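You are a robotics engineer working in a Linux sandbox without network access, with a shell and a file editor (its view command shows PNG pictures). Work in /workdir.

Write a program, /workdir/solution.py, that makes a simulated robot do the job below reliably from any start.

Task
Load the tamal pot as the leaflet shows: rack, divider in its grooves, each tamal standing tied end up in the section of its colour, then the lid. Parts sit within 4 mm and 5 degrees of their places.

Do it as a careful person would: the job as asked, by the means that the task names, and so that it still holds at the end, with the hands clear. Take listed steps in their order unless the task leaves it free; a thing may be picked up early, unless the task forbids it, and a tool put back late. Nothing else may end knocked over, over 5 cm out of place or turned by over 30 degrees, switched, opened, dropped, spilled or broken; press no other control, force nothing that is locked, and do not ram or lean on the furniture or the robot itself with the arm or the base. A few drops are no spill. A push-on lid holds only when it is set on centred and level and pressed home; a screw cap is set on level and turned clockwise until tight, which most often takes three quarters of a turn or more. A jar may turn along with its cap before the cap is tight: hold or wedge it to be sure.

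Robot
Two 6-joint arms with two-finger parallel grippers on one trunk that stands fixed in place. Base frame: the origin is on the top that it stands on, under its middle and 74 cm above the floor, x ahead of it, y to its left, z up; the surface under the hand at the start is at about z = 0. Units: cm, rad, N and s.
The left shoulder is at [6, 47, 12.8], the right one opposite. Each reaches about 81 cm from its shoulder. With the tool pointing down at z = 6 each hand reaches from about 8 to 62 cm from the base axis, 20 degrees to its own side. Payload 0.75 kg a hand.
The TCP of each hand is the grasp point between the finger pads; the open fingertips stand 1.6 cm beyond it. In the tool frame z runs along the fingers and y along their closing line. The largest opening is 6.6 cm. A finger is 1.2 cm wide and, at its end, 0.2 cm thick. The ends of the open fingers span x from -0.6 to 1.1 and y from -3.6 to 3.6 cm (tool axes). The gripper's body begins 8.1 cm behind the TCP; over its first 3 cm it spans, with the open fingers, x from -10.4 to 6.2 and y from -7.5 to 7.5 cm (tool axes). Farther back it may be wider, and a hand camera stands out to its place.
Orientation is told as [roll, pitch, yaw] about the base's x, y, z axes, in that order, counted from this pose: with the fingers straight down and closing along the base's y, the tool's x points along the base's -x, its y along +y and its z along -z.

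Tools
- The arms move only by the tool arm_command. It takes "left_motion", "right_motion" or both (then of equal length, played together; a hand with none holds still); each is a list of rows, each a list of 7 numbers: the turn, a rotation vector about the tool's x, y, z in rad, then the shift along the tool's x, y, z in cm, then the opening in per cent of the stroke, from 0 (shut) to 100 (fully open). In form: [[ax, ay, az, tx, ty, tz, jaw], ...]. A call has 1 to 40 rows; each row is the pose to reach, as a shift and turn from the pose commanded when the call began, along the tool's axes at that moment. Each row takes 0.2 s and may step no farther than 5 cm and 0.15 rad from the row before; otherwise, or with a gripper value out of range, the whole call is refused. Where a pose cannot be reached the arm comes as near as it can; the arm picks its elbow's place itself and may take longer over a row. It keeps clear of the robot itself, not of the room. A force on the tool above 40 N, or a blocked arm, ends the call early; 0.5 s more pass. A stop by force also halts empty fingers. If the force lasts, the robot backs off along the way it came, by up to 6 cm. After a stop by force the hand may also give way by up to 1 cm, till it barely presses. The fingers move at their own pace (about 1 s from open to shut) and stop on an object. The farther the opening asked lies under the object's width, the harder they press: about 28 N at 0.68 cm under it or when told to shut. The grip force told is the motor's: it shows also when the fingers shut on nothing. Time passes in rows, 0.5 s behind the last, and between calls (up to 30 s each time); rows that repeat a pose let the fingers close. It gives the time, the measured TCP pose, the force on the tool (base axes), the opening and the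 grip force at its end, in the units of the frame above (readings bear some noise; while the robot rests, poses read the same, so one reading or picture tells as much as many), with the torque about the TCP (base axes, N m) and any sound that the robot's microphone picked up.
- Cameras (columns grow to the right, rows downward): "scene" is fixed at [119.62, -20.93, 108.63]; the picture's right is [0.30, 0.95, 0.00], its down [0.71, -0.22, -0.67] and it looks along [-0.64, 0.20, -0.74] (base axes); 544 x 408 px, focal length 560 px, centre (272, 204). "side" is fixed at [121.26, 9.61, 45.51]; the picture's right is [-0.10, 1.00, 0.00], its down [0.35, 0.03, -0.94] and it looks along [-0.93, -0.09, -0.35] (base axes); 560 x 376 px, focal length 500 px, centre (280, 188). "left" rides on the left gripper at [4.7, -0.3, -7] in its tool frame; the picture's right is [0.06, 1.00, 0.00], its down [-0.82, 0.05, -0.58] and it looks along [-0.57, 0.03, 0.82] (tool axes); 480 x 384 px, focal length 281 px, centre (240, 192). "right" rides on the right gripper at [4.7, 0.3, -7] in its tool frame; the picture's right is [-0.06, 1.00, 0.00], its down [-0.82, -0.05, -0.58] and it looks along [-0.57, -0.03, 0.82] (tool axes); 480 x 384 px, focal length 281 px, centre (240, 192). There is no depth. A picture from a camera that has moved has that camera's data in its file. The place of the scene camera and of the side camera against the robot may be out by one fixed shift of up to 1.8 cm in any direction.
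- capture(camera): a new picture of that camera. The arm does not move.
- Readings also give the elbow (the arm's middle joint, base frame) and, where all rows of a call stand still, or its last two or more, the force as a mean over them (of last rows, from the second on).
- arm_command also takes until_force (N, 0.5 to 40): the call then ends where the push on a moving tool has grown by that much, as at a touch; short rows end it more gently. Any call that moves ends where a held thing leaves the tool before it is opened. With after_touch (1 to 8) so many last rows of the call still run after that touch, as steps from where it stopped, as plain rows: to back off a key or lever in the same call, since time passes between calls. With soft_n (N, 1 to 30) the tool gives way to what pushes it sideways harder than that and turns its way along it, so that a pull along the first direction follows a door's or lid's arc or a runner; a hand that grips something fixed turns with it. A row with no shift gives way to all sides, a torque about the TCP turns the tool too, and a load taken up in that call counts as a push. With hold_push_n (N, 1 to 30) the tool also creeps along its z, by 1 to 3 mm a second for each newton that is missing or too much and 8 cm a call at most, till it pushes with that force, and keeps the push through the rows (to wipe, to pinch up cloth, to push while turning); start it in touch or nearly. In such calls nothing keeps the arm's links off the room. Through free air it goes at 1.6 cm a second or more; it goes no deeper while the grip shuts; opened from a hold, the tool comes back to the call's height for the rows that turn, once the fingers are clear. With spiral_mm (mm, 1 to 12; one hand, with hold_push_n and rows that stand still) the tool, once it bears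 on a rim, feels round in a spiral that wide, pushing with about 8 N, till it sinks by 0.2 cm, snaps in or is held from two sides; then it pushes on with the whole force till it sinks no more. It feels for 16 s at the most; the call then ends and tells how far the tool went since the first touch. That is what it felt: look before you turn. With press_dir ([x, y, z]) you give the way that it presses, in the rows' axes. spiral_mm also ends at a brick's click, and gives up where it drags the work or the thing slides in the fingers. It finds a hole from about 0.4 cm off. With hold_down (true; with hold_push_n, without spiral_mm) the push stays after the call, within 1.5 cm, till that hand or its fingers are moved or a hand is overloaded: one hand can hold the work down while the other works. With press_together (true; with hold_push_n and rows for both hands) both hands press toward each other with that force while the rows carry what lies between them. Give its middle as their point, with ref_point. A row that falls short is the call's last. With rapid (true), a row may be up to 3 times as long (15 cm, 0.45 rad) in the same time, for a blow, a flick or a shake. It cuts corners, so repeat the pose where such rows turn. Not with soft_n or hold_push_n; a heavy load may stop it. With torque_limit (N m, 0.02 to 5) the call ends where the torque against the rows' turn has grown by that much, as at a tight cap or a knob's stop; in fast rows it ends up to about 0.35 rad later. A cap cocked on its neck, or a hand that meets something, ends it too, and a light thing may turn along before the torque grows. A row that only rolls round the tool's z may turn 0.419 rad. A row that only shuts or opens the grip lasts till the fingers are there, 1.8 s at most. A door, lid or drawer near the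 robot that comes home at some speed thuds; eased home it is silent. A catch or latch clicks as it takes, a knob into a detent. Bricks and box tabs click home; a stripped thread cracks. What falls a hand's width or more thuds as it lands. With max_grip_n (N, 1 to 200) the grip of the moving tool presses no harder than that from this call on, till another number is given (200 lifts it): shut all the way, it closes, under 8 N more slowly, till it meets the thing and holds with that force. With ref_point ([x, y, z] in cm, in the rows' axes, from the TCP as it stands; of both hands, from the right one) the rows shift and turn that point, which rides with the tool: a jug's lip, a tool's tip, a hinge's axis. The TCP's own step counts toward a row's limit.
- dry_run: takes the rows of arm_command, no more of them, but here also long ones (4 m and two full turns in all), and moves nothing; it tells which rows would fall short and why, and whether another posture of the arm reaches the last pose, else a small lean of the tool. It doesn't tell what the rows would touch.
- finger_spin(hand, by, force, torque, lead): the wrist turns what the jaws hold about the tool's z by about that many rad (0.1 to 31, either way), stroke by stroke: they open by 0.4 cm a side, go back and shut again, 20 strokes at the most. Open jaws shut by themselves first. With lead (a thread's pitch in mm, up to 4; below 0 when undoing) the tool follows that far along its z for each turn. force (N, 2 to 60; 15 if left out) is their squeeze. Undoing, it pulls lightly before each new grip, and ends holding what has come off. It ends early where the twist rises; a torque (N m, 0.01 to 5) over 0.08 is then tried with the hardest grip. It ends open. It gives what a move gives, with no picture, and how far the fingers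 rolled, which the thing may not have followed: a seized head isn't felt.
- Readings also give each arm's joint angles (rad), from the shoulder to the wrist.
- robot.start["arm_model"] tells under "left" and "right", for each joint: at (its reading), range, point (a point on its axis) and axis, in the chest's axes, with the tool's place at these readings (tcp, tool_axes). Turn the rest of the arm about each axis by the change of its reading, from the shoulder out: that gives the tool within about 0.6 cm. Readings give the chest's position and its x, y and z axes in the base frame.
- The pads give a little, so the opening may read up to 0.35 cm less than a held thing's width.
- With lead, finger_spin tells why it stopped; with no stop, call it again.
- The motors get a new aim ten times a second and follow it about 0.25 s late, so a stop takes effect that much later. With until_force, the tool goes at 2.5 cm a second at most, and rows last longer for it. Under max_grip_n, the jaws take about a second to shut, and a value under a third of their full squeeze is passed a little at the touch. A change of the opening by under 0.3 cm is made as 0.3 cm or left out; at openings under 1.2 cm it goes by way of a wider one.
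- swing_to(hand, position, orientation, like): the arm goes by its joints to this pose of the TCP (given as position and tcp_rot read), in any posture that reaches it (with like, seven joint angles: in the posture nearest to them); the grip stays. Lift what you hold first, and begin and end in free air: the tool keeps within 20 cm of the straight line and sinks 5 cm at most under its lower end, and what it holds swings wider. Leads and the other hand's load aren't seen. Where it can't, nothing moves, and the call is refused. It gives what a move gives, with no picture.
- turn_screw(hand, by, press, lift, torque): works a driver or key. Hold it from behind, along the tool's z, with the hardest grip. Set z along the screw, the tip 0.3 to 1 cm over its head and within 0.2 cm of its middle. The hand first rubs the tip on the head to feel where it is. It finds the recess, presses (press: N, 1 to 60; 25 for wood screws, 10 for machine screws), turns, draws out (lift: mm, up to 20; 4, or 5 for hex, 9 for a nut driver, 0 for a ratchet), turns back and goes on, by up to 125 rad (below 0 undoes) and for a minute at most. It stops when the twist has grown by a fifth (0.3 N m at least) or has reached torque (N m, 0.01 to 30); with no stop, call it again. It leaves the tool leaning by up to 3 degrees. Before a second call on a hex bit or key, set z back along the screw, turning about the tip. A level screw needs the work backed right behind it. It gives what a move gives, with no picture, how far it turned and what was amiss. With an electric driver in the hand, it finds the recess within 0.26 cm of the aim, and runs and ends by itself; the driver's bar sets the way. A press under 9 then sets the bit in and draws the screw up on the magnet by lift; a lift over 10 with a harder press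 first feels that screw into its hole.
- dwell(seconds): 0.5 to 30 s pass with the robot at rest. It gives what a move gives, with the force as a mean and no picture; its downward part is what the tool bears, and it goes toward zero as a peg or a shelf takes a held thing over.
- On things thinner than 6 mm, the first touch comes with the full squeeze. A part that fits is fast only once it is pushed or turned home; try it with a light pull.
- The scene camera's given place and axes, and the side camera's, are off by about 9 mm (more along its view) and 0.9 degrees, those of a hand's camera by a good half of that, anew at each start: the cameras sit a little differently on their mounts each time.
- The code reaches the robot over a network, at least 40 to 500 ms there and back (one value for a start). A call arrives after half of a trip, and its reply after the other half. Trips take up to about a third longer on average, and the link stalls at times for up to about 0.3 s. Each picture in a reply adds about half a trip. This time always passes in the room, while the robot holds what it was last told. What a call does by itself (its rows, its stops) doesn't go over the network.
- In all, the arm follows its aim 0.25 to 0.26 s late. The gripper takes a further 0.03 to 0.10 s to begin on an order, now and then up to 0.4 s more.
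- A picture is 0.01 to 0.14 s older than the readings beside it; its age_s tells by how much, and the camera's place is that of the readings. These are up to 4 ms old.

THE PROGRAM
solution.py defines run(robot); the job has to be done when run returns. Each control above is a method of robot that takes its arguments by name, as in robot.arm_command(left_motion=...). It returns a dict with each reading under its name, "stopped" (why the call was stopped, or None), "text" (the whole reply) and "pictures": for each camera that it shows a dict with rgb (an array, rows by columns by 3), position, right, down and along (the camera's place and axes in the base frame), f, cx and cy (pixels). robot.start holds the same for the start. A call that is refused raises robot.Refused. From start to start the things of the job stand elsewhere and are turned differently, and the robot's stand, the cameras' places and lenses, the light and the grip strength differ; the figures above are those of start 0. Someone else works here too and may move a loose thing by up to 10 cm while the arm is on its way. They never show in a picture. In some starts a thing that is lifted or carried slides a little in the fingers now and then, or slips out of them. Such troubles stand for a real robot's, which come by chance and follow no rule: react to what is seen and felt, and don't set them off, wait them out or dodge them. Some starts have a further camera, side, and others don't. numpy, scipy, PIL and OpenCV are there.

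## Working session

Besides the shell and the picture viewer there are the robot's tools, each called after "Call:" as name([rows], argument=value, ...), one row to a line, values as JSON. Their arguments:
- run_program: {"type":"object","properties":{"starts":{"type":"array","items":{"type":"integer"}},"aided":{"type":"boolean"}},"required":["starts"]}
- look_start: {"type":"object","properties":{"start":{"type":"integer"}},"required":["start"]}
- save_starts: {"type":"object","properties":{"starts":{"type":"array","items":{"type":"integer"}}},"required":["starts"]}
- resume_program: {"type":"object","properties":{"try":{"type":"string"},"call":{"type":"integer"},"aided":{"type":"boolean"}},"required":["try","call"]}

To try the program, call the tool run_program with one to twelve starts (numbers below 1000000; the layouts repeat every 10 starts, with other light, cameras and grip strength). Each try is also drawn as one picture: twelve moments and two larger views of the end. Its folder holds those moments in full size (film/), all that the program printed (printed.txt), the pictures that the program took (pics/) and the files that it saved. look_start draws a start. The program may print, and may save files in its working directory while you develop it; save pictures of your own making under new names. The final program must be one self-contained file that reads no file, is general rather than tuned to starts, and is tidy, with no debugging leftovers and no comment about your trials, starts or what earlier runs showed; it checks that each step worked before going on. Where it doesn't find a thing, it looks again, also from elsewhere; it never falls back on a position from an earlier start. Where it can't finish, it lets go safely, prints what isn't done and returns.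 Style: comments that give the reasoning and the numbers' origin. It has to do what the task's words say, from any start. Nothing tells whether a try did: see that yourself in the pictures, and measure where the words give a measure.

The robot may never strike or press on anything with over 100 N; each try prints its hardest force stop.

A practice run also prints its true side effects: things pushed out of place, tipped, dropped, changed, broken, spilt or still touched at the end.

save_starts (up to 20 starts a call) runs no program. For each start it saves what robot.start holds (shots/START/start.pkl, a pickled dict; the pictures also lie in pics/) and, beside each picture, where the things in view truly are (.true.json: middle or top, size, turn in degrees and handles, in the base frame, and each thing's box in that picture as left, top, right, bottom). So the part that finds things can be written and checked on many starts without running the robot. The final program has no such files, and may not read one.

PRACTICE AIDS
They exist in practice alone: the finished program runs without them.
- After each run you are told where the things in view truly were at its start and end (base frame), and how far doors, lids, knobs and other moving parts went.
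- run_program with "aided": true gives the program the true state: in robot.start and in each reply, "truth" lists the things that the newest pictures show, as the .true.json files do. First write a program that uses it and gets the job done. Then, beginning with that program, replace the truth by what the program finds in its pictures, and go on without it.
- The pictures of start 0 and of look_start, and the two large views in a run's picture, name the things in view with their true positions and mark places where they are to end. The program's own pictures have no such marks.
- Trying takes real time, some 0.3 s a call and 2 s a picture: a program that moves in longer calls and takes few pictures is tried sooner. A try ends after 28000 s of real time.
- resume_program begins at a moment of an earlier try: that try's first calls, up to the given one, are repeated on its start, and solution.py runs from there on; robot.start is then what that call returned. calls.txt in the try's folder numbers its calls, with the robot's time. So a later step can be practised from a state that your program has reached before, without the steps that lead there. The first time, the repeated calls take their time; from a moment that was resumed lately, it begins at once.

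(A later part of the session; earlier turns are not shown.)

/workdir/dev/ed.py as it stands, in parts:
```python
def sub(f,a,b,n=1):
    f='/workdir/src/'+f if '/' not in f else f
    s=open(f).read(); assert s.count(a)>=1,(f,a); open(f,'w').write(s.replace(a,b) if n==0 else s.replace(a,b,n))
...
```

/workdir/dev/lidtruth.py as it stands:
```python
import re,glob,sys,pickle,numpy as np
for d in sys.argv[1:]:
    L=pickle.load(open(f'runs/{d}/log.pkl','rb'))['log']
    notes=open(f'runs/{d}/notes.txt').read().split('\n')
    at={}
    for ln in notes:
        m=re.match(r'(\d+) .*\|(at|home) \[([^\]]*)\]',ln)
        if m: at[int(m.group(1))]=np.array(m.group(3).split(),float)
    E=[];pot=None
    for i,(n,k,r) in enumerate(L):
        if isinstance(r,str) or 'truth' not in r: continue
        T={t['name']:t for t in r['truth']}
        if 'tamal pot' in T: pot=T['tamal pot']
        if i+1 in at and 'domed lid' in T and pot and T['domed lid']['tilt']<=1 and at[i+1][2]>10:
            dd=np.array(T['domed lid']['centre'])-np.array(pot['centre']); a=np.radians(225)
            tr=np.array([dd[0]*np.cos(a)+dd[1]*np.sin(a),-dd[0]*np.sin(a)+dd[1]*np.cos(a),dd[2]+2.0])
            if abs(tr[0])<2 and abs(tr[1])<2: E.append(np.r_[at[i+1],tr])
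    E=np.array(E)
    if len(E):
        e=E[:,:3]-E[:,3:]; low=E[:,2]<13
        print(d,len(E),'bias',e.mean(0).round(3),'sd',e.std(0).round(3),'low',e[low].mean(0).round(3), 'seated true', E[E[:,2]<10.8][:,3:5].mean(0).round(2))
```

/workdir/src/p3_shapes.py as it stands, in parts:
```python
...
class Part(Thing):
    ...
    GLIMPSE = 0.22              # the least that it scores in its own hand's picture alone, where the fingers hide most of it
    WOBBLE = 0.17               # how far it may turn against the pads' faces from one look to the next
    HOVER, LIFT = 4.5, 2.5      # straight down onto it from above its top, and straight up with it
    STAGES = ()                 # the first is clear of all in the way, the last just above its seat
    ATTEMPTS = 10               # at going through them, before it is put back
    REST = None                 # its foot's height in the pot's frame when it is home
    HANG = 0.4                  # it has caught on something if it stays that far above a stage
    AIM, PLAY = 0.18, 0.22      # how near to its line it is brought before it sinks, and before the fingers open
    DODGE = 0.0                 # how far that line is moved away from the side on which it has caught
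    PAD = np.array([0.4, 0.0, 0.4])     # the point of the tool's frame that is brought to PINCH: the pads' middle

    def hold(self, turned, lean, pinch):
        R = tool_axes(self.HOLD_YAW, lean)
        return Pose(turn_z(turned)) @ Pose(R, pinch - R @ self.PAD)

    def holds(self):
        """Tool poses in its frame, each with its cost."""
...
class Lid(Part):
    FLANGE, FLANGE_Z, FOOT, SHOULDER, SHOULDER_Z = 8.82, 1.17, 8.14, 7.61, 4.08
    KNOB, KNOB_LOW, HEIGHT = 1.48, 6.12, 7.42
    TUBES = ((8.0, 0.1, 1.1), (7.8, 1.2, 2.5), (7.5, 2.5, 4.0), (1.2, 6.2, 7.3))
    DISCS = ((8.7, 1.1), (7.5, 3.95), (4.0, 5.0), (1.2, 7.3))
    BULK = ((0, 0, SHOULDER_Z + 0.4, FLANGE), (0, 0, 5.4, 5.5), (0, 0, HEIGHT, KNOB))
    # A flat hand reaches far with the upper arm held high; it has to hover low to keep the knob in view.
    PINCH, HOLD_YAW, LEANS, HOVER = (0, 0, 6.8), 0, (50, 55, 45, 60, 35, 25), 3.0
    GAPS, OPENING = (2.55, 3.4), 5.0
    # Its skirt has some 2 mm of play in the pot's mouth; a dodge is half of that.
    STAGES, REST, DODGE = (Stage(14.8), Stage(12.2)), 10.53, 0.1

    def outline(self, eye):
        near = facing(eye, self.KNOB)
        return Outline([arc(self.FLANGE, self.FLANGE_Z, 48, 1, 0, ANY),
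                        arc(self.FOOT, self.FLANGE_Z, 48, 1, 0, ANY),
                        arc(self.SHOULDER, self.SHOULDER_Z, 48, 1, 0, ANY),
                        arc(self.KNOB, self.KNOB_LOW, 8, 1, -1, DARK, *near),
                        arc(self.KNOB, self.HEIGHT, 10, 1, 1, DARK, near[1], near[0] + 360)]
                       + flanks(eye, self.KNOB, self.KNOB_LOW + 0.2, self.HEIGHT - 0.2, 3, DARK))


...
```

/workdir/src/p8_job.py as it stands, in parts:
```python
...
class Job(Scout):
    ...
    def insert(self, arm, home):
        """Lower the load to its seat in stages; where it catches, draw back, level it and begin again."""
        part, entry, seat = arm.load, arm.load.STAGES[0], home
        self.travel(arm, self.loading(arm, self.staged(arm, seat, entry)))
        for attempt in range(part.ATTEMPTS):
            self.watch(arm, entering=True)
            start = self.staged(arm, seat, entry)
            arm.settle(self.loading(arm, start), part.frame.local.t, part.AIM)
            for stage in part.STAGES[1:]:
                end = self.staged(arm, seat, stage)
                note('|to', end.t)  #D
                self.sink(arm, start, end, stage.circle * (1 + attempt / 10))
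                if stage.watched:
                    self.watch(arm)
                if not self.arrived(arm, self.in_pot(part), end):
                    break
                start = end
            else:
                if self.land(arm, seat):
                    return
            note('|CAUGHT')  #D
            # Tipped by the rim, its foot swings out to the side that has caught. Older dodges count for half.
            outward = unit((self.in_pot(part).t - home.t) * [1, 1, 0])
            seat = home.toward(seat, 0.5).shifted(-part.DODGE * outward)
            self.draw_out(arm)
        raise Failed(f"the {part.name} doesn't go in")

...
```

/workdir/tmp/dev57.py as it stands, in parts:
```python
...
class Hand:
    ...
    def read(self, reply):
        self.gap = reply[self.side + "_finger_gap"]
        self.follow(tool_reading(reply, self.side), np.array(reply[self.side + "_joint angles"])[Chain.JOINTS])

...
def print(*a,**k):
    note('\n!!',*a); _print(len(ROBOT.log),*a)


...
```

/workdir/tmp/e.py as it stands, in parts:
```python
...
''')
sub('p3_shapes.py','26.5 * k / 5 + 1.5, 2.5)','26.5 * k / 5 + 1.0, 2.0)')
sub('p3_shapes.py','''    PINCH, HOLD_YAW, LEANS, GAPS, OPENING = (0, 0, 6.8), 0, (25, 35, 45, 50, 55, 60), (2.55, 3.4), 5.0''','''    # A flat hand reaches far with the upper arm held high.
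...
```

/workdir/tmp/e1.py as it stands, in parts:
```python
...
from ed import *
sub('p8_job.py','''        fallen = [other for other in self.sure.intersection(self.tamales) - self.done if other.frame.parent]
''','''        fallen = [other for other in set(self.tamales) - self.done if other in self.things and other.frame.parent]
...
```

Call:
run_program(starts=[152,90,140,141,0,2], aided=true)

```text
start 152: the program ran to its end; ended at 322 s after 197 calls; force stops 0; side effects: none; picture: runs/065_start152/film.png
truly, at the start (base frame, cm): steaming rack middle [42.8, -18.0, 7.5], turned 135.0 degrees; pot divider middle [50.2, 3.2, 5.8], turned -165.0 degrees; green tamal middle [13.4, 19.1, 6.4], turned 135.0 degrees; green tamal middle [22.6, 19.8, 6.4], turned 135.0 degrees; green tamal middle [4.2, 18.4, 6.4], turned 135.0 degrees; red tamal middle [14.1, 28.3, 6.4], turned 135.0 degrees; red tamal middle [12.7, 9.9, 6.4], turned 135.0 degrees; red tamal middle [17.7, 14.8, 6.4], turned 135.0 degrees; pink tamal middle [18.4, 24.0, 6.4], turned 135.0 degrees; pink tamal middle [9.2, 23.3, 6.4], turned 135.0 degrees; pink tamal middle [8.5, 14.1, 6.4], turned 135.0 degrees; domed lid middle [62.8, -16.8, 5.0], turned 135.0 degrees; leaflet middle [21.1, -28.3, 14.2], turned 120.0 degrees; tamal pot middle [28.0, -1.1, 7.0], turned 135.0 degrees; tamal work board middle [36.4, -0.4, 1.5], turned 135.0 degrees
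truly, at the end (base frame, cm): steaming rack middle [42.8, -18.0, 7.5], turned 135.0 degrees; pot divider middle [50.2, 3.2, 5.8], turned -165.0 degrees; green tamal middle [13.5, 19.1, 6.4], turned 135.0 degrees; green tamal middle [22.6, 19.8, 6.4], turned 135.0 degrees; green tamal middle [4.3, 18.4, 6.4], turned 135.0 degrees; red tamal middle [14.2, 28.3, 6.4], turned 135.0 degrees; red tamal middle [12.7, 9.9, 6.4], turned 135.0 degrees; red tamal middle [17.7, 14.9, 6.4], turned 135.0 degrees; pink tamal middle [18.4, 24.1, 6.4], turned 135.0 degrees; pink tamal middle [9.2, 23.4, 6.4], turned 135.0 degrees; pink tamal middle [8.5, 14.2, 6.4], turned 135.0 degrees; domed lid middle [28.0, -0.9, 15.6], turned 140.0 degrees; leaflet middle [21.1, -28.3, 14.2], turned 120.0 degrees; tamal pot middle [28.0, -1.0, 7.0], turned 135.0 degrees; tamal work board middle [36.4, -0.3, 1.5], turned 135.0 degrees
163 {'now': [1, 0, 0, 0, 0, 0, 0, 1]} lean 32
197 The pot is loaded and closed.
197 calls 197 cpu 82

start 90: the program ran to its end; ended at 275 s after 153 calls; force stops 0; side effects: none; picture: runs/065_start90/film.png
truly, at the start (base frame, cm): steaming rack middle [42.8, -18.0, 7.5], turned 135.0 degrees; pot divider middle [50.2, 3.2, 5.8], turned -165.0 degrees; green tamal middle [13.4, 19.1, 6.4], turned 135.0 degrees; green tamal middle [22.6, 19.8, 6.4], turned 135.0 degrees; green tamal middle [4.2, 18.4, 6.4], turned 135.0 degrees; red tamal middle [14.1, 28.3, 6.4], turned 135.0 degrees; red tamal middle [12.7, 9.9, 6.4], turned 135.0 degrees; red tamal middle [17.7, 14.8, 6.4], turned 135.0 degrees; pink tamal middle [18.4, 24.0, 6.4], turned 135.0 degrees; pink tamal middle [9.2, 23.3, 6.4], turned 135.0 degrees; pink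 tamal middle [8.5, 14.1, 6.4], turned 135.0 degrees; domed lid middle [62.8, -16.8, 5.0], turned 135.0 degrees; tamal pot middle [27.9, -1.1, 7.0], turned 135.0 degrees; tamal work board middle [36.4, -0.4, 1.5], turned 135.0 degrees; leaflet middle [19.0, -25.7, 13.3], turned 140.0 degrees
truly, at the end (base frame, cm): steaming rack middle [42.8, -18.0, 7.5], turned 135.0 degrees; pot divider middle [50.2, 3.2, 5.8], turned -165.0 degrees; green tamal middle [13.4, 19.1, 6.4], turned 135.0 degrees; green tamal middle [22.6, 19.8, 6.4], turned 135.0 degrees; green tamal middle [4.3, 18.4, 6.4], turned 135.0 degrees; red tamal middle [14.2, 28.3, 6.4], turned 135.0 degrees; red tamal middle [12.7, 9.9, 6.4], turned 135.0 degrees; red tamal middle [17.7, 14.9, 6.4], turned 135.0 degrees; pink tamal middle [18.4, 24.0, 6.4], turned 135.0 degrees; pink tamal middle [9.2, 23.3, 6.4], turned 135.0 degrees; pink tamal middle [8.5, 14.1, 6.4], turned 135.0 degrees; domed lid middle [27.9, -1.0, 15.6], turned 135.0 degrees; leaflet middle [19.0, -25.7, 13.3], turned 140.0 degrees; tamal pot middle [27.9, -1.0, 7.0], turned 135.0 degrees; tamal work board middle [36.4, -0.4, 1.5], turned 135.0 degrees
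138 {'now': [1, 1, 1, 1, 1, 0, 0, 1]} lean 42
153 The pot is loaded and closed.
153 calls 153 cpu 83

start 140: the program ran to its end; ended at 312 s after 174 calls; force stops 0; side effects: none; picture: runs/065_start140/film.png
truly, at the start (base frame, cm): steaming rack middle [42.8, -18.0, 7.5], turned 135.0 degrees; pot divider middle [50.2, 3.2, 5.8], turned -165.0 degrees; green tamal middle [13.4, 19.1, 6.4], turned 135.0 degrees; green tamal middle [22.6, 19.8, 6.4], turned 135.0 degrees; green tamal middle [4.2, 18.4, 6.4], turned 135.0 degrees; red tamal middle [14.1, 28.3, 6.4], turned 135.0 degrees; red tamal middle [12.7, 9.9, 6.4], turned 135.0 degrees; red tamal middle [17.7, 14.8, 6.4], turned 135.0 degrees; pink tamal middle [18.4, 24.0, 6.4], turned 135.0 degrees; pink tamal middle [9.2, 23.3, 6.4], turned 135.0 degrees; pink tamal middle [8.5, 14.1, 6.4], turned 135.0 degrees; domed lid middle [62.8, -16.8, 5.0], turned 135.0 degrees; tamal pot middle [27.9, -1.1, 7.0], turned 135.0 degrees; tamal work board middle [36.4, -0.4, 1.5], turned 135.0 degrees; leaflet middle [19.0, -25.7, 13.3], turned 140.0 degrees
truly, at the end (base frame, cm): steaming rack middle [42.8, -18.0, 7.5], turned 135.0 degrees; pot divider middle [50.2, 3.2, 5.8], turned -165.0 degrees; green tamal middle [13.4, 19.1, 6.4], turned 135.0 degrees; green tamal middle [22.6, 19.8, 6.4], turned 135.0 degrees; green tamal middle [4.3, 18.4, 6.4], turned 135.0 degrees; red tamal middle [14.2, 28.3, 6.4], turned 135.0 degrees; red tamal middle [12.7, 9.9, 6.4], turned 135.0 degrees; red tamal middle [17.7, 14.9, 6.4], turned 135.0 degrees; pink tamal middle [18.4, 24.0, 6.4], turned 135.0 degrees; pink tamal middle [9.2, 23.3, 6.4], turned 135.0 degrees; pink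 tamal middle [8.5, 14.1, 6.4], turned 135.0 degrees; domed lid middle [27.9, -1.0, 15.6], turned 134.0 degrees; leaflet middle [19.0, -25.7, 13.3], turned 140.0 degrees; tamal pot middle [28.0, -1.0, 7.0], turned 135.0 degrees; tamal work board middle [36.4, -0.4, 1.5], turned 135.0 degrees
143 {'now': [1, 1, 1, 0, 1, 0, 0, 1]} lean 43
174 The pot is loaded and closed.
174 calls 174 cpu 84

start 141: the program ran to its end; ended at 296 s after 173 calls; force stops 0; side effects: none; picture: runs/065_start141/film.png
truly, at the start (base frame, cm): steaming rack middle [42.8, -18.0, 7.5], turned 135.0 degrees; pot divider middle [50.2, 3.2, 5.8], turned -165.0 degrees; green tamal middle [13.4, 19.1, 6.4], turned 135.0 degrees; green tamal middle [22.6, 19.8, 6.4], turned 135.0 degrees; green tamal middle [4.2, 18.4, 6.4], turned 135.0 degrees; red tamal middle [14.1, 28.3, 6.4], turned 135.0 degrees; red tamal middle [12.7, 9.9, 6.4], turned 135.0 degrees; red tamal middle [17.7, 14.8, 6.4], turned 135.0 degrees; pink tamal middle [18.4, 24.0, 6.4], turned 135.0 degrees; pink tamal middle [9.2, 23.3, 6.4], turned 135.0 degrees; pink tamal middle [8.5, 14.1, 6.4], turned 135.0 degrees; domed lid middle [62.8, -16.8, 5.0], turned 135.0 degrees; tamal pot middle [27.9, -1.1, 7.0], turned 135.0 degrees; tamal work board middle [36.4, -0.4, 1.5], turned 135.0 degrees; leaflet middle [21.6, -30.6, 13.3], turned 133.0 degrees
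truly, at the end (base frame, cm): steaming rack middle [42.8, -18.0, 7.5], turned 135.0 degrees; pot divider middle [50.2, 3.2, 5.8], turned -165.0 degrees; green tamal middle [13.4, 19.1, 6.4], turned 135.0 degrees; green tamal middle [22.6, 19.8, 6.4], turned 135.0 degrees; green tamal middle [4.2, 18.4, 6.4], turned 135.0 degrees; red tamal middle [14.2, 28.3, 6.4], turned 135.0 degrees; red tamal middle [12.7, 9.9, 6.4], turned 135.0 degrees; red tamal middle [17.7, 14.9, 6.4], turned 135.0 degrees; pink tamal middle [18.4, 24.0, 6.4], turned 135.0 degrees; pink tamal middle [9.2, 23.3, 6.4], turned 135.0 degrees; pink tamal middle [8.5, 14.1, 6.4], turned 135.0 degrees; domed lid middle [27.9, -0.8, 15.6], turned 135.0 degrees; leaflet middle [21.6, -30.6, 13.3], turned 133.0 degrees; tamal pot middle [27.9, -1.0, 7.0], turned 135.0 degrees; tamal work board middle [36.4, -0.4, 1.5], turned 135.0 degrees
157 {'now': [1, 0, 1, 0, 1, 0, 0, 1]} lean 36
173 The pot is loaded and closed.
173 calls 173 cpu 82

start 0: the program ran to its end; ended at 344 s after 176 calls; force stops 0; side effects: none; picture: runs/065_start0/film.png
truly, at the start (base frame, cm): steaming rack middle [42.8, -18.0, 7.5], turned 135.0 degrees; pot divider middle [50.2, 3.2, 5.8], turned -165.0 degrees; green tamal middle [13.4, 19.1, 6.4], turned 135.0 degrees; green tamal middle [22.6, 19.8, 6.4], turned 135.0 degrees; green tamal middle [4.2, 18.4, 6.4], turned 135.0 degrees; red tamal middle [14.1, 28.3, 6.4], turned 135.0 degrees; red tamal middle [12.7, 9.9, 6.4], turned 135.0 degrees; red tamal middle [17.7, 14.8, 6.4], turned 135.0 degrees; pink tamal middle [18.4, 24.0, 6.4], turned 135.0 degrees; pink tamal middle [9.2, 23.3, 6.4], turned 135.0 degrees; pink tamal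 middle [8.5, 14.1, 6.4], turned 135.0 degrees; domed lid middle [62.8, -16.8, 5.0], turned 135.0 degrees; tamal pot middle [27.9, -1.1, 7.0], turned 135.0 degrees; tamal work board middle [36.4, -0.4, 1.5], turned 135.0 degrees; leaflet middle [19.0, -25.7, 13.3], turned 140.0 degrees
truly, at the end (base frame, cm): steaming rack middle [42.8, -18.0, 7.5], turned 135.0 degrees; pot divider middle [50.2, 3.2, 5.8], turned -165.0 degrees; green tamal middle [13.4, 19.1, 6.4], turned 135.0 degrees; green tamal middle [22.6, 19.8, 6.4], turned 135.0 degrees; green tamal middle [4.3, 18.4, 6.4], turned 135.0 degrees; red tamal middle [14.2, 28.3, 6.4], turned 135.0 degrees; red tamal middle [12.7, 9.9, 6.4], turned 135.0 degrees; red tamal middle [17.7, 14.9, 6.4], turned 135.0 degrees; pink tamal middle [18.4, 24.0, 6.4], turned 135.0 degrees; pink tamal middle [9.2, 23.3, 6.4], turned 135.0 degrees; pink tamal middle [8.5, 14.2, 6.4], turned 135.0 degrees; domed lid middle [27.8, -1.0, 15.6], turned 133.0 degrees; leaflet middle [19.0, -25.7, 13.3], turned 140.0 degrees; tamal pot middle [27.8, -1.0, 7.0], turned 134.0 degrees; tamal work board middle [36.4, -0.4, 1.5], turned 135.0 degrees
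39 Beginning anew: the fingers didn't close on the lid.
157 {'now': [0, 0, 0, 1, 1, 1, 0, 1]} lean 29
176 The pot is loaded and closed.
176 calls 176 cpu 78

start 2: the program ran to its end; ended at 300 s after 174 calls; force stops 0; side effects: none; picture: runs/065_start2/film.png
truly, at the start (base frame, cm): steaming rack middle [42.8, -18.0, 7.5], turned 135.0 degrees; pot divider middle [50.2, 3.2, 5.8], turned -165.0 degrees; green tamal middle [13.4, 19.1, 6.4], turned 135.0 degrees; green tamal middle [22.6, 19.8, 6.4], turned 135.0 degrees; green tamal middle [4.2, 18.4, 6.4], turned 135.0 degrees; red tamal middle [14.1, 28.3, 6.4], turned 135.0 degrees; red tamal middle [12.7, 9.9, 6.4], turned 135.0 degrees; red tamal middle [17.7, 14.8, 6.4], turned 135.0 degrees; pink tamal middle [18.4, 24.0, 6.4], turned 135.0 degrees; pink tamal middle [9.2, 23.3, 6.4], turned 135.0 degrees; pink tamal middle [8.5, 14.1, 6.4], turned 135.0 degrees; domed lid middle [62.8, -16.8, 5.0], turned 135.0 degrees; tamal pot middle [28.0, -1.1, 7.0], turned 135.0 degrees; tamal work board middle [36.4, -0.4, 1.5], turned 135.0 degrees; leaflet middle [22.0, -28.2, 14.4], turned 119.0 degrees
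truly, at the end (base frame, cm): steaming rack middle [42.8, -18.0, 7.5], turned 135.0 degrees; pot divider middle [50.2, 3.2, 5.8], turned -165.0 degrees; green tamal middle [13.4, 19.1, 6.4], turned 135.0 degrees; green tamal middle [22.6, 19.8, 6.4], turned 135.0 degrees; green tamal middle [4.3, 18.4, 6.4], turned 135.0 degrees; red tamal middle [14.2, 28.3, 6.4], turned 135.0 degrees; red tamal middle [12.7, 9.9, 6.4], turned 135.0 degrees; red tamal middle [17.7, 14.9, 6.4], turned 135.0 degrees; pink tamal middle [18.4, 24.1, 6.4], turned 135.0 degrees; pink tamal middle [9.2, 23.4, 6.4], turned 135.0 degrees; pink tamal middle [8.5, 14.2, 6.4], turned 135.0 degrees; domed lid middle [28.0, -0.9, 15.6], turned 133.0 degrees; leaflet middle [20.7, -28.3, 14.2], turned 119.0 degrees; tamal pot middle [28.0, -1.0, 7.0], turned 135.0 degrees; tamal work board middle [36.4, -0.3, 1.5], turned 135.0 degrees
157 {'now': [1, 0, 1, 0, 1, 0, 0, 0]} lean 32
174 The pot is loaded and closed.
174 calls 174 cpu 87
```

```bash
cd /workdir && export OPENBLAS_NUM_THREADS=1; python3 dev/lidtruth.py 065_start152 065_start90 065_start140 065_start141 065_start0 065_start2
cat > dev/landstat.py <<'EOF'
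import re,sys,glob,numpy as np
np.set_printoptions(precision=2,suppress=True,linewidth=200)
v=lambda x:np.array(x.split(),float); R=[]
for f in sorted(sum((glob.glob(f'runs/{p}*/notes.txt') for p in sys.argv[1:]),[])):
    for t in open(f).read().split('== TRY')[1:]:
        h=t.split('\n')[0].split()[:3]; t=t.split('!!')[0]
        aim=float(h[1])*np.array([np.cos(np.radians(float(h[2]))),np.sin(np.radians(float(h[2])))])
        ats=re.findall(r'\|at \[([^\]]*)\] tilt \[([^\]]*)\]',t); lands=re.findall(r'\|land \[([^\]]*)\]',t)
        if len(ats)<3 or not lands: continue
        ok='CAUGHT' not in t
        R.append(np.r_[aim,v(ats[1][0])[:2]-aim,v(ats[1][0])[2],v(ats[1][1]),v(lands[0]),ok])
R=np.array(R); print(len(R)); print('aim xy | stage miss xy, z | tilt | first land miss xyz | ok')
print('all ',R.mean(0)); print('sd  ',R.std(0)); print('ok  ',R[R[:,-1]>0].mean(0)); print('fail',R[R[:,-1]==0].mean(0))
EOF
python3 dev/landstat.py 065
```

```text
065_start152 22 bias [ 0.056  0.04  -0.05 ] sd [0.063 0.045 0.053] low [ 0.067  0.041 -0.072] seated true [-0.11 -0.11]
065_start90 26 bias [-0.028  0.015 -0.038] sd [0.047 0.039 0.034] low [-0.035  0.004 -0.043] seated true [0.02 0.  ]
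065_start140 24 bias [ 0.02  -0.001 -0.049] sd [0.045 0.057 0.036] low [ 0.021  0.002 -0.056] seated true [ 0. -0.]
065_start141 24 bias [ 0.019  0.063 -0.062] sd [0.054 0.064 0.039] low [ 0.023  0.074 -0.071] seated true [-0.04 -0.06]
065_start0 20 bias [ 0.082 -0.106  0.038] sd [0.141 0.21  0.067] low [ 0.046 -0.078  0.032] seated true [ 0.   -0.05]
065_start2 22 bias [ 0.035 -0.003 -0.038] sd [0.043 0.049 0.038] low [ 0.038 -0.004 -0.052] seated true [-0.04 -0.04]
47
aim xy | stage miss xy, z | tilt | first land miss xyz | ok
all  [-0.    0.   -0.09 -0.09 12.34  0.08  0.24 -0.13 -0.04  0.38  0.51]
sd   [0.1  0.11 0.12 0.11 0.1  0.29 0.22 0.13 0.11 0.27 0.5 ]
ok   [ 0.06  0.01 -0.06 -0.07 12.31  0.04  0.19 -0.04 -0.    0.14  1.  ]
fail [-0.07 -0.01 -0.11 -0.11 12.37  0.12  0.3  -0.21 -0.08  0.62  0.  ]
```

```bash
cd /workdir && python3 - <<'EOF'
import sys; sys.path.insert(0,'dev')
from ed import sub
sub('p3_shapes.py',"    DODGE = 0.0                 # how far","    TRIM = 0.0                  # how far")
sub('p3_shapes.py',"mouth; a dodge is half of that.","mouth; the aim is trimmed by half of that at a time.")
sub('p3_shapes.py',"STAGES, REST, DODGE =","STAGES, REST, TRIM =")
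sub('p8_job.py',"Older dodges count for half.","Earlier trims count for half.")
sub('p8_job.py',"part.DODGE","part.TRIM")
EOF
./final.sh && cp solution.py tmp/final_v57.py && rm -rf tmp/src_v57 && cp -r src tmp/src_v57 && md5sum solution.py && python3 -c "import ast;ast.parse(open('solution.py').read())"; grep -nE "note\(|\.reply|truth|#D|DODGE|dodge" solution.py; awk 'length>130' solution.py | wc -l; diff tmp/final_v56.py solution.py; rm -f runs/06[45]_*/log.pkl
```

```text
d701dcf1af36379f1080749f43ca7806  solution.py
0
472a473
>     TRIM = 0.0                  # how far that line is moved away from the side on which it has caught
507c508,509
<     BAND_R, BAND_LOW, BAND_HIGH, BAND_HALF = 8.49, 9.05, 11.29, 45.1
---
>     # Each section has a band of its colour inside the wall and a label outside: radius, bottom, top and half the angle.
>     BAND, LABEL = (8.49, 9.05, 11.29, 45.1), (8.8, 8.41, 10.66, 30.0)
510a513
>     covered = False     # whether the lid hangs over it and hides the bands
512a516
>         radius, low, high, half = self.LABEL if self.covered else self.BAND
516,518c520,521
<             start, end = 120 * k - self.BAND_HALF, 120 * k + self.BAND_HALF
<             curves += [arc(self.BAND_R, self.BAND_HIGH, 18, 0, 1, kind, start, end),
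<                        arc(self.BAND_R, self.BAND_LOW, 18, 0, -1, kind, start, end)]
---
>             start, end = 120 * k - half, 120 * k + half
>             curves += [arc(radius, high, 18, 0, 1, kind, start, end), arc(radius, low, 18, 0, -1, kind, start, end)]
520,522c523,524
<                 at = self.BAND_R * heading(angle)
<                 curves.append(stroke(at + (self.BAND_LOW + 0.3) * UP, at + (self.BAND_HIGH - 0.3) * UP, 4,
<                                      heading(angle + side), kind))
---
>                 at = radius * heading(angle)
>                 curves.append(stroke(at + (low + 0.3) * UP, at + (high - 0.3) * UP, 4, heading(angle + side), kind))
524,526c526,529
<         # A band shows only from well inside its wall's plane.
<         square_on = np.sum(unit(eye - outline.points) * -unit(outline.points * [1, 1, 0]), axis=1) > 0.15
<         return outline.keep(square_on | (outline.curve == 0))
---
>         rim, outside = outline.curve == 0, np.sum(unit(eye - outline.points) * unit(outline.points * [1, 1, 0]), axis=1)
>         # A mark shows only from well off its wall's plane. The near rim stands before the pot's own steel, and
>         # its highlight passes for its edge: without the far rim and the bands, it would draw the fit away.
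>         return outline.keep(np.where(rim, outside < 0.3, outside > 0.3) if self.covered else rim | (outside < -0.15))
593c596,597
<     STAGES, REST = (Stage(14.8), Stage(12.2)), 10.53
---
>     # Its skirt has some 2 mm of play in the pot's mouth; the aim is trimmed by half of that at a time.
>     STAGES, REST, TRIM = (Stage(14.8), Stage(12.2)), 10.53, 0.1
2067a2072
>         self.pot.covered = arm.load is self.lid
2069c2074,2075
<         # The lid may hide too much of it for a fit. Even so it scores 0.5 in its place, and under 0.4 if moved.
---
>         self.pot.covered = False
>         # The lid may hide too much of it for a fit. Even so its rim scores 0.5 in its place, and under 0.4 if moved.
2126c2132
<     def insert(self, arm, seat):
---
>     def insert(self, arm, home):
2128c2134
<         part, entry = arm.load, arm.load.STAGES[0]
---
>         part, entry, seat = arm.load, arm.load.STAGES[0], home
2144a2151,2153
>             # Tipped by the rim, its foot swings out to the side that has caught. Earlier trims count for half.
>             outward = unit((self.in_pot(part).t - home.t) * [1, 1, 0])
>             seat = home.toward(seat, 0.5).shifted(-part.TRIM * outward)
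```

Call:
run_program(starts=[156,157,158,159,164,165])

```text
start 156: the program ran to its end; ended at 768 s after 382 calls; force stops 0; side effects: none; picture: runs/066_start156/film.png
truly, at the start (base frame, cm): steaming rack middle [42.8, -18.0, 7.5], turned 135.0 degrees; pot divider middle [50.2, 3.2, 5.8], turned -165.0 degrees; green tamal middle [13.4, 19.1, 6.4], turned 135.0 degrees; green tamal middle [22.6, 19.8, 6.4], turned 135.0 degrees; green tamal middle [4.2, 18.4, 6.4], turned 135.0 degrees; red tamal middle [14.1, 28.3, 6.4], turned 135.0 degrees; red tamal middle [12.7, 9.9, 6.4], turned 135.0 degrees; red tamal middle [17.7, 14.8, 6.4], turned 135.0 degrees; pink tamal middle [18.4, 24.0, 6.4], turned 135.0 degrees; pink tamal middle [9.2, 23.3, 6.4], turned 135.0 degrees; pink tamal middle [8.5, 14.1, 6.4], turned 135.0 degrees; domed lid middle [62.8, -16.8, 5.0], turned 135.0 degrees; tamal pot middle [27.9, -1.1, 7.0], turned 135.0 degrees; tamal work board middle [36.4, -0.4, 1.5], turned 135.0 degrees; leaflet middle [15.1, -27.8, 13.3], turned 146.0 degrees
truly, at the end (base frame, cm): steaming rack middle [27.9, -1.2, 7.9], turned 135.0 degrees; pot divider middle [25.9, -0.7, 8.8], turned -105.0 degrees; green tamal middle [22.0, -2.2, 9.4], turned 44.0 degrees; green tamal middle [27.0, -6.9, 9.4], turned -136.0 degrees; green tamal middle [25.0, -3.9, 9.4], turned 41.0 degrees; red tamal middle [31.4, -2.2, 9.4], turned 160.0 degrees; red tamal middle [33.2, 1.0, 9.4], turned 163.0 degrees; red tamal middle [31.2, -5.9, 9.4], turned 163.0 degrees; pink tamal middle [26.8, 2.6, 9.4], turned -76.0 degrees; pink tamal middle [29.8, 4.1, 9.4], turned -78.0 degrees; pink tamal middle [23.2, 2.3, 9.4], turned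 103.0 degrees; domed lid middle [27.9, -1.1, 15.6], turned 134.0 degrees; leaflet middle [15.1, -27.8, 13.3], turned 146.0 degrees; tamal pot middle [27.9, -1.2, 7.0], turned 135.0 degrees; tamal work board middle [36.4, -0.4, 1.5], turned 135.0 degrees
The pot is loaded and closed.

start 157: the program ran to its end; ended at 900 s after 356 calls; force stops 0; side effects: none; picture: runs/066_start157/film.png
truly, at the start (base frame, cm): steaming rack middle [42.8, -18.0, 7.5], turned 135.0 degrees; pot divider middle [50.2, 3.2, 5.8], turned -165.0 degrees; green tamal middle [13.4, 19.1, 6.4], turned 135.0 degrees; green tamal middle [22.6, 19.8, 6.4], turned 135.0 degrees; green tamal middle [4.2, 18.4, 6.4], turned 135.0 degrees; red tamal middle [14.1, 28.3, 6.4], turned 135.0 degrees; red tamal middle [12.7, 9.9, 6.4], turned 135.0 degrees; red tamal middle [17.7, 14.8, 6.4], turned 135.0 degrees; pink tamal middle [18.4, 24.0, 6.4], turned 135.0 degrees; pink tamal middle [9.2, 23.3, 6.4], turned 135.0 degrees; pink tamal middle [8.5, 14.1, 6.4], turned 135.0 degrees; domed lid middle [62.8, -16.8, 5.0], turned 135.0 degrees; leaflet middle [17.0, -26.7, 13.3], turned 130.0 degrees; tamal pot middle [27.9, -1.1, 7.0], turned 135.0 degrees; tamal work board middle [36.4, -0.4, 1.5], turned 135.0 degrees
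truly, at the end (base frame, cm): steaming rack middle [27.8, -1.2, 7.9], turned 135.0 degrees; pot divider middle [25.8, -0.5, 8.8], turned -105.0 degrees; green tamal middle [22.2, -2.1, 9.4], turned 45.0 degrees; green tamal middle [27.0, -6.9, 9.4], turned -135.0 degrees; green tamal middle [25.2, -4.1, 9.4], turned 45.0 degrees; red tamal middle [31.7, -2.3, 9.4], turned 165.0 degrees; red tamal middle [33.0, 0.8, 9.4], turned 164.0 degrees; red tamal middle [31.5, -5.7, 9.4], turned 165.0 degrees; pink tamal middle [29.9, 4.1, 9.4], turned -76.0 degrees; pink tamal middle [26.9, 2.6, 9.4], turned -76.0 degrees; pink tamal middle [23.3, 2.2, 9.4], turned 104.0 degrees; domed lid middle [27.8, -1.1, 15.6], turned 135.0 degrees; leaflet middle [17.0, -26.7, 13.3], turned 130.0 degrees; tamal pot middle [27.9, -1.1, 7.0], turned 135.0 degrees; tamal work board middle [36.4, -0.3, 1.5], turned 135.0 degrees
The pot is loaded and closed.

start 158: the program ran to its end; ended at 837 s after 421 calls; force stops 0; side effects: none; picture: runs/066_start158/film.png
truly, at the start (base frame, cm): steaming rack middle [42.8, -18.0, 7.5], turned 135.0 degrees; pot divider middle [50.2, 3.2, 5.8], turned -165.0 degrees; green tamal middle [13.4, 19.1, 6.4], turned 135.0 degrees; green tamal middle [22.6, 19.8, 6.4], turned 135.0 degrees; green tamal middle [4.2, 18.4, 6.4], turned 135.0 degrees; red tamal middle [14.1, 28.3, 6.4], turned 135.0 degrees; red tamal middle [12.7, 9.9, 6.4], turned 135.0 degrees; red tamal middle [17.7, 14.8, 6.4], turned 135.0 degrees; pink tamal middle [18.4, 24.0, 6.4], turned 135.0 degrees; pink tamal middle [9.2, 23.3, 6.4], turned 135.0 degrees; pink tamal middle [8.5, 14.1, 6.4], turned 135.0 degrees; domed lid middle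 [62.8, -16.8, 5.0], turned 135.0 degrees; tamal pot middle [27.9, -1.1, 7.0], turned 135.0 degrees; tamal work board middle [36.4, -0.4, 1.5], turned 135.0 degrees; leaflet middle [14.6, -24.8, 13.3], turned 147.0 degrees
truly, at the end (base frame, cm): steaming rack middle [28.0, -1.1, 7.9], turned 135.0 degrees; pot divider middle [25.9, -0.5, 8.8], turned -104.0 degrees; green tamal middle [22.4, -2.2, 9.4], turned 44.0 degrees; green tamal middle [27.2, -6.9, 9.4], turned -136.0 degrees; green tamal middle [25.3, -3.9, 9.4], turned 45.0 degrees; red tamal middle [31.7, -2.1, 9.4], turned 165.0 degrees; red tamal middle [33.2, 1.1, 9.4], turned 164.0 degrees; red tamal middle [31.5, -5.5, 9.4], turned 164.0 degrees; pink tamal middle [30.0, 4.2, 9.4], turned -75.0 degrees; pink tamal middle [27.0, 2.5, 9.4], turned -77.0 degrees; pink tamal middle [23.3, 2.4, 9.4], turned 104.0 degrees; domed lid middle [27.9, -1.1, 15.6], turned 136.0 degrees; leaflet middle [14.6, -24.8, 13.3], turned 147.0 degrees; tamal pot middle [28.0, -1.0, 7.0], turned 135.0 degrees; tamal work board middle [36.4, -0.3, 1.5], turned 135.0 degrees
Beginning anew: the right arm was stopped in row 7 (right hand): the held thing left the tool.
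The pot is loaded and closed.

start 159: the program ran to its end; ended at 739 s after 371 calls; force stops 0; side effects: none; picture: runs/066_start159/film.png
truly, at the start (base frame, cm): steaming rack middle [42.8, -18.0, 7.5], turned 135.0 degrees; pot divider middle [50.2, 3.2, 5.8], turned -165.0 degrees; green tamal middle [13.4, 19.1, 6.4], turned 135.0 degrees; green tamal middle [22.6, 19.8, 6.4], turned 135.0 degrees; green tamal middle [4.2, 18.4, 6.4], turned 135.0 degrees; red tamal middle [14.1, 28.3, 6.4], turned 135.0 degrees; red tamal middle [12.7, 9.9, 6.4], turned 135.0 degrees; red tamal middle [17.7, 14.8, 6.4], turned 135.0 degrees; pink tamal middle [18.4, 24.0, 6.4], turned 135.0 degrees; pink tamal middle [9.2, 23.3, 6.4], turned 135.0 degrees; pink tamal middle [8.5, 14.1, 6.4], turned 135.0 degrees; domed lid middle [62.8, -16.8, 5.0], turned 135.0 degrees; tamal pot middle [27.9, -1.1, 7.0], turned 135.0 degrees; leaflet middle [18.7, -20.8, 13.3], turned 136.0 degrees; tamal work board middle [36.4, -0.4, 1.5], turned 135.0 degrees
truly, at the end (base frame, cm): steaming rack middle [27.8, -1.2, 7.9], turned 135.0 degrees; pot divider middle [25.8, -0.6, 8.8], turned -105.0 degrees; green tamal middle [22.2, -2.0, 9.4], turned 44.0 degrees; green tamal middle [27.0, -7.1, 9.4], turned -134.0 degrees; green tamal middle [25.1, -3.8, 9.4], turned 45.0 degrees; red tamal middle [31.5, -2.0, 9.4], turned 164.0 degrees; red tamal middle [33.4, 0.8, 9.4], turned 165.0 degrees; red tamal middle [31.2, -5.6, 9.4], turned 165.0 degrees; pink tamal middle [30.1, 4.0, 9.4], turned -77.0 degrees; pink tamal middle [26.9, 2.6, 9.4], turned -75.0 degrees; pink tamal middle [23.3, 2.5, 9.4], turned 104.0 degrees; domed lid middle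 [27.8, -1.1, 15.6], turned 136.0 degrees; leaflet middle [18.7, -20.8, 13.3], turned 136.0 degrees; tamal pot middle [27.9, -1.2, 7.0], turned 135.0 degrees; tamal work board middle [36.4, -0.4, 1.5], turned 135.0 degrees
The pot is loaded and closed.

start 164: the program ran to its end; ended at 827 s after 380 calls; force stops 0; side effects: none; picture: runs/066_start164/film.png
truly, at the start (base frame, cm): steaming rack middle [42.8, -18.0, 7.5], turned 135.0 degrees; pot divider middle [50.2, 3.2, 5.8], turned -165.0 degrees; green tamal middle [13.4, 19.1, 6.4], turned 135.0 degrees; green tamal middle [22.6, 19.8, 6.4], turned 135.0 degrees; green tamal middle [4.2, 18.4, 6.4], turned 135.0 degrees; red tamal middle [14.1, 28.3, 6.4], turned 135.0 degrees; red tamal middle [12.7, 9.9, 6.4], turned 135.0 degrees; red tamal middle [17.7, 14.8, 6.4], turned 135.0 degrees; pink tamal middle [18.4, 24.0, 6.4], turned 135.0 degrees; pink tamal middle [9.2, 23.3, 6.4], turned 135.0 degrees; pink tamal middle [8.5, 14.1, 6.4], turned 135.0 degrees; domed lid middle [62.8, -16.8, 5.0], turned 135.0 degrees; tamal pot middle [27.9, -1.1, 7.0], turned 135.0 degrees; tamal work board middle [36.4, -0.4, 1.5], turned 135.0 degrees; leaflet middle [24.4, -30.6, 13.3], turned 132.0 degrees
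truly, at the end (base frame, cm): steaming rack middle [27.9, -1.4, 7.9], turned 135.0 degrees; pot divider middle [25.8, -0.8, 8.8], turned -105.0 degrees; green tamal middle [22.2, -2.1, 9.4], turned 45.0 degrees; green tamal middle [27.0, -6.9, 9.4], turned -136.0 degrees; green tamal middle [25.2, -4.1, 9.4], turned 45.0 degrees; red tamal middle [31.9, -2.3, 9.4], turned 165.0 degrees; red tamal middle [33.2, 0.9, 9.4], turned 165.0 degrees; red tamal middle [31.4, -5.8, 9.4], turned 165.0 degrees; pink tamal middle [26.8, 2.7, 9.4], turned -76.0 degrees; pink tamal middle [29.9, 3.9, 9.4], turned -75.0 degrees; pink tamal middle [23.4, 2.1, 9.4], turned 105.0 degrees; domed lid middle [27.9, -1.2, 15.6], turned 136.0 degrees; leaflet middle [24.4, -30.6, 13.3], turned 132.0 degrees; tamal pot middle [27.9, -1.3, 7.0], turned 135.0 degrees; tamal work board middle [36.4, -0.4, 1.5], turned 135.0 degrees
The pot is loaded and closed.

start 165: the program ran to its end; ended at 713 s after 358 calls; force stops 0; side effects: none; picture: runs/066_start165/film.png
truly, at the start (base frame, cm): steaming rack middle [42.8, -18.0, 7.5], turned 135.0 degrees; pot divider middle [50.2, 3.2, 5.8], turned -165.0 degrees; green tamal middle [13.4, 19.1, 6.4], turned 135.0 degrees; green tamal middle [22.6, 19.8, 6.4], turned 135.0 degrees; green tamal middle [4.2, 18.4, 6.4], turned 135.0 degrees; red tamal middle [14.1, 28.3, 6.4], turned 135.0 degrees; red tamal middle [12.7, 9.9, 6.4], turned 135.0 degrees; red tamal middle [17.7, 14.8, 6.4], turned 135.0 degrees; pink tamal middle [18.4, 24.0, 6.4], turned 135.0 degrees; pink tamal middle [9.2, 23.3, 6.4], turned 135.0 degrees; pink tamal middle [8.5, 14.1, 6.4], turned 135.0 degrees; domed lid middle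 [62.8, -16.8, 5.0], turned 135.0 degrees; tamal pot middle [27.9, -1.1, 7.0], turned 135.0 degrees; tamal work board middle [36.4, -0.4, 1.5], turned 135.0 degrees; leaflet middle [21.4, -27.7, 13.3], turned 140.0 degrees
truly, at the end (base frame, cm): steaming rack middle [27.8, -1.2, 7.9], turned 136.0 degrees; pot divider middle [25.8, -0.7, 8.8], turned -105.0 degrees; green tamal middle [22.2, -2.1, 9.4], turned 45.0 degrees; green tamal middle [27.0, -6.7, 9.4], turned -136.0 degrees; green tamal middle [25.2, -4.0, 9.4], turned 45.0 degrees; red tamal middle [31.7, -2.2, 9.4], turned 164.0 degrees; red tamal middle [33.1, 1.0, 9.4], turned 164.0 degrees; red tamal middle [31.5, -5.8, 9.4], turned 165.0 degrees; pink tamal middle [29.8, 4.1, 9.4], turned -77.0 degrees; pink tamal middle [26.8, 2.5, 9.4], turned -76.0 degrees; pink tamal middle [23.4, 2.3, 9.4], turned 104.0 degrees; domed lid middle [27.8, -1.2, 15.6], turned 136.0 degrees; leaflet middle [21.4, -27.7, 13.3], turned 140.0 degrees; tamal pot middle [27.9, -1.2, 7.0], turned 135.0 degrees; tamal work board middle [36.4, -0.4, 1.5], turned 135.0 degrees
The pot is loaded and closed.
```

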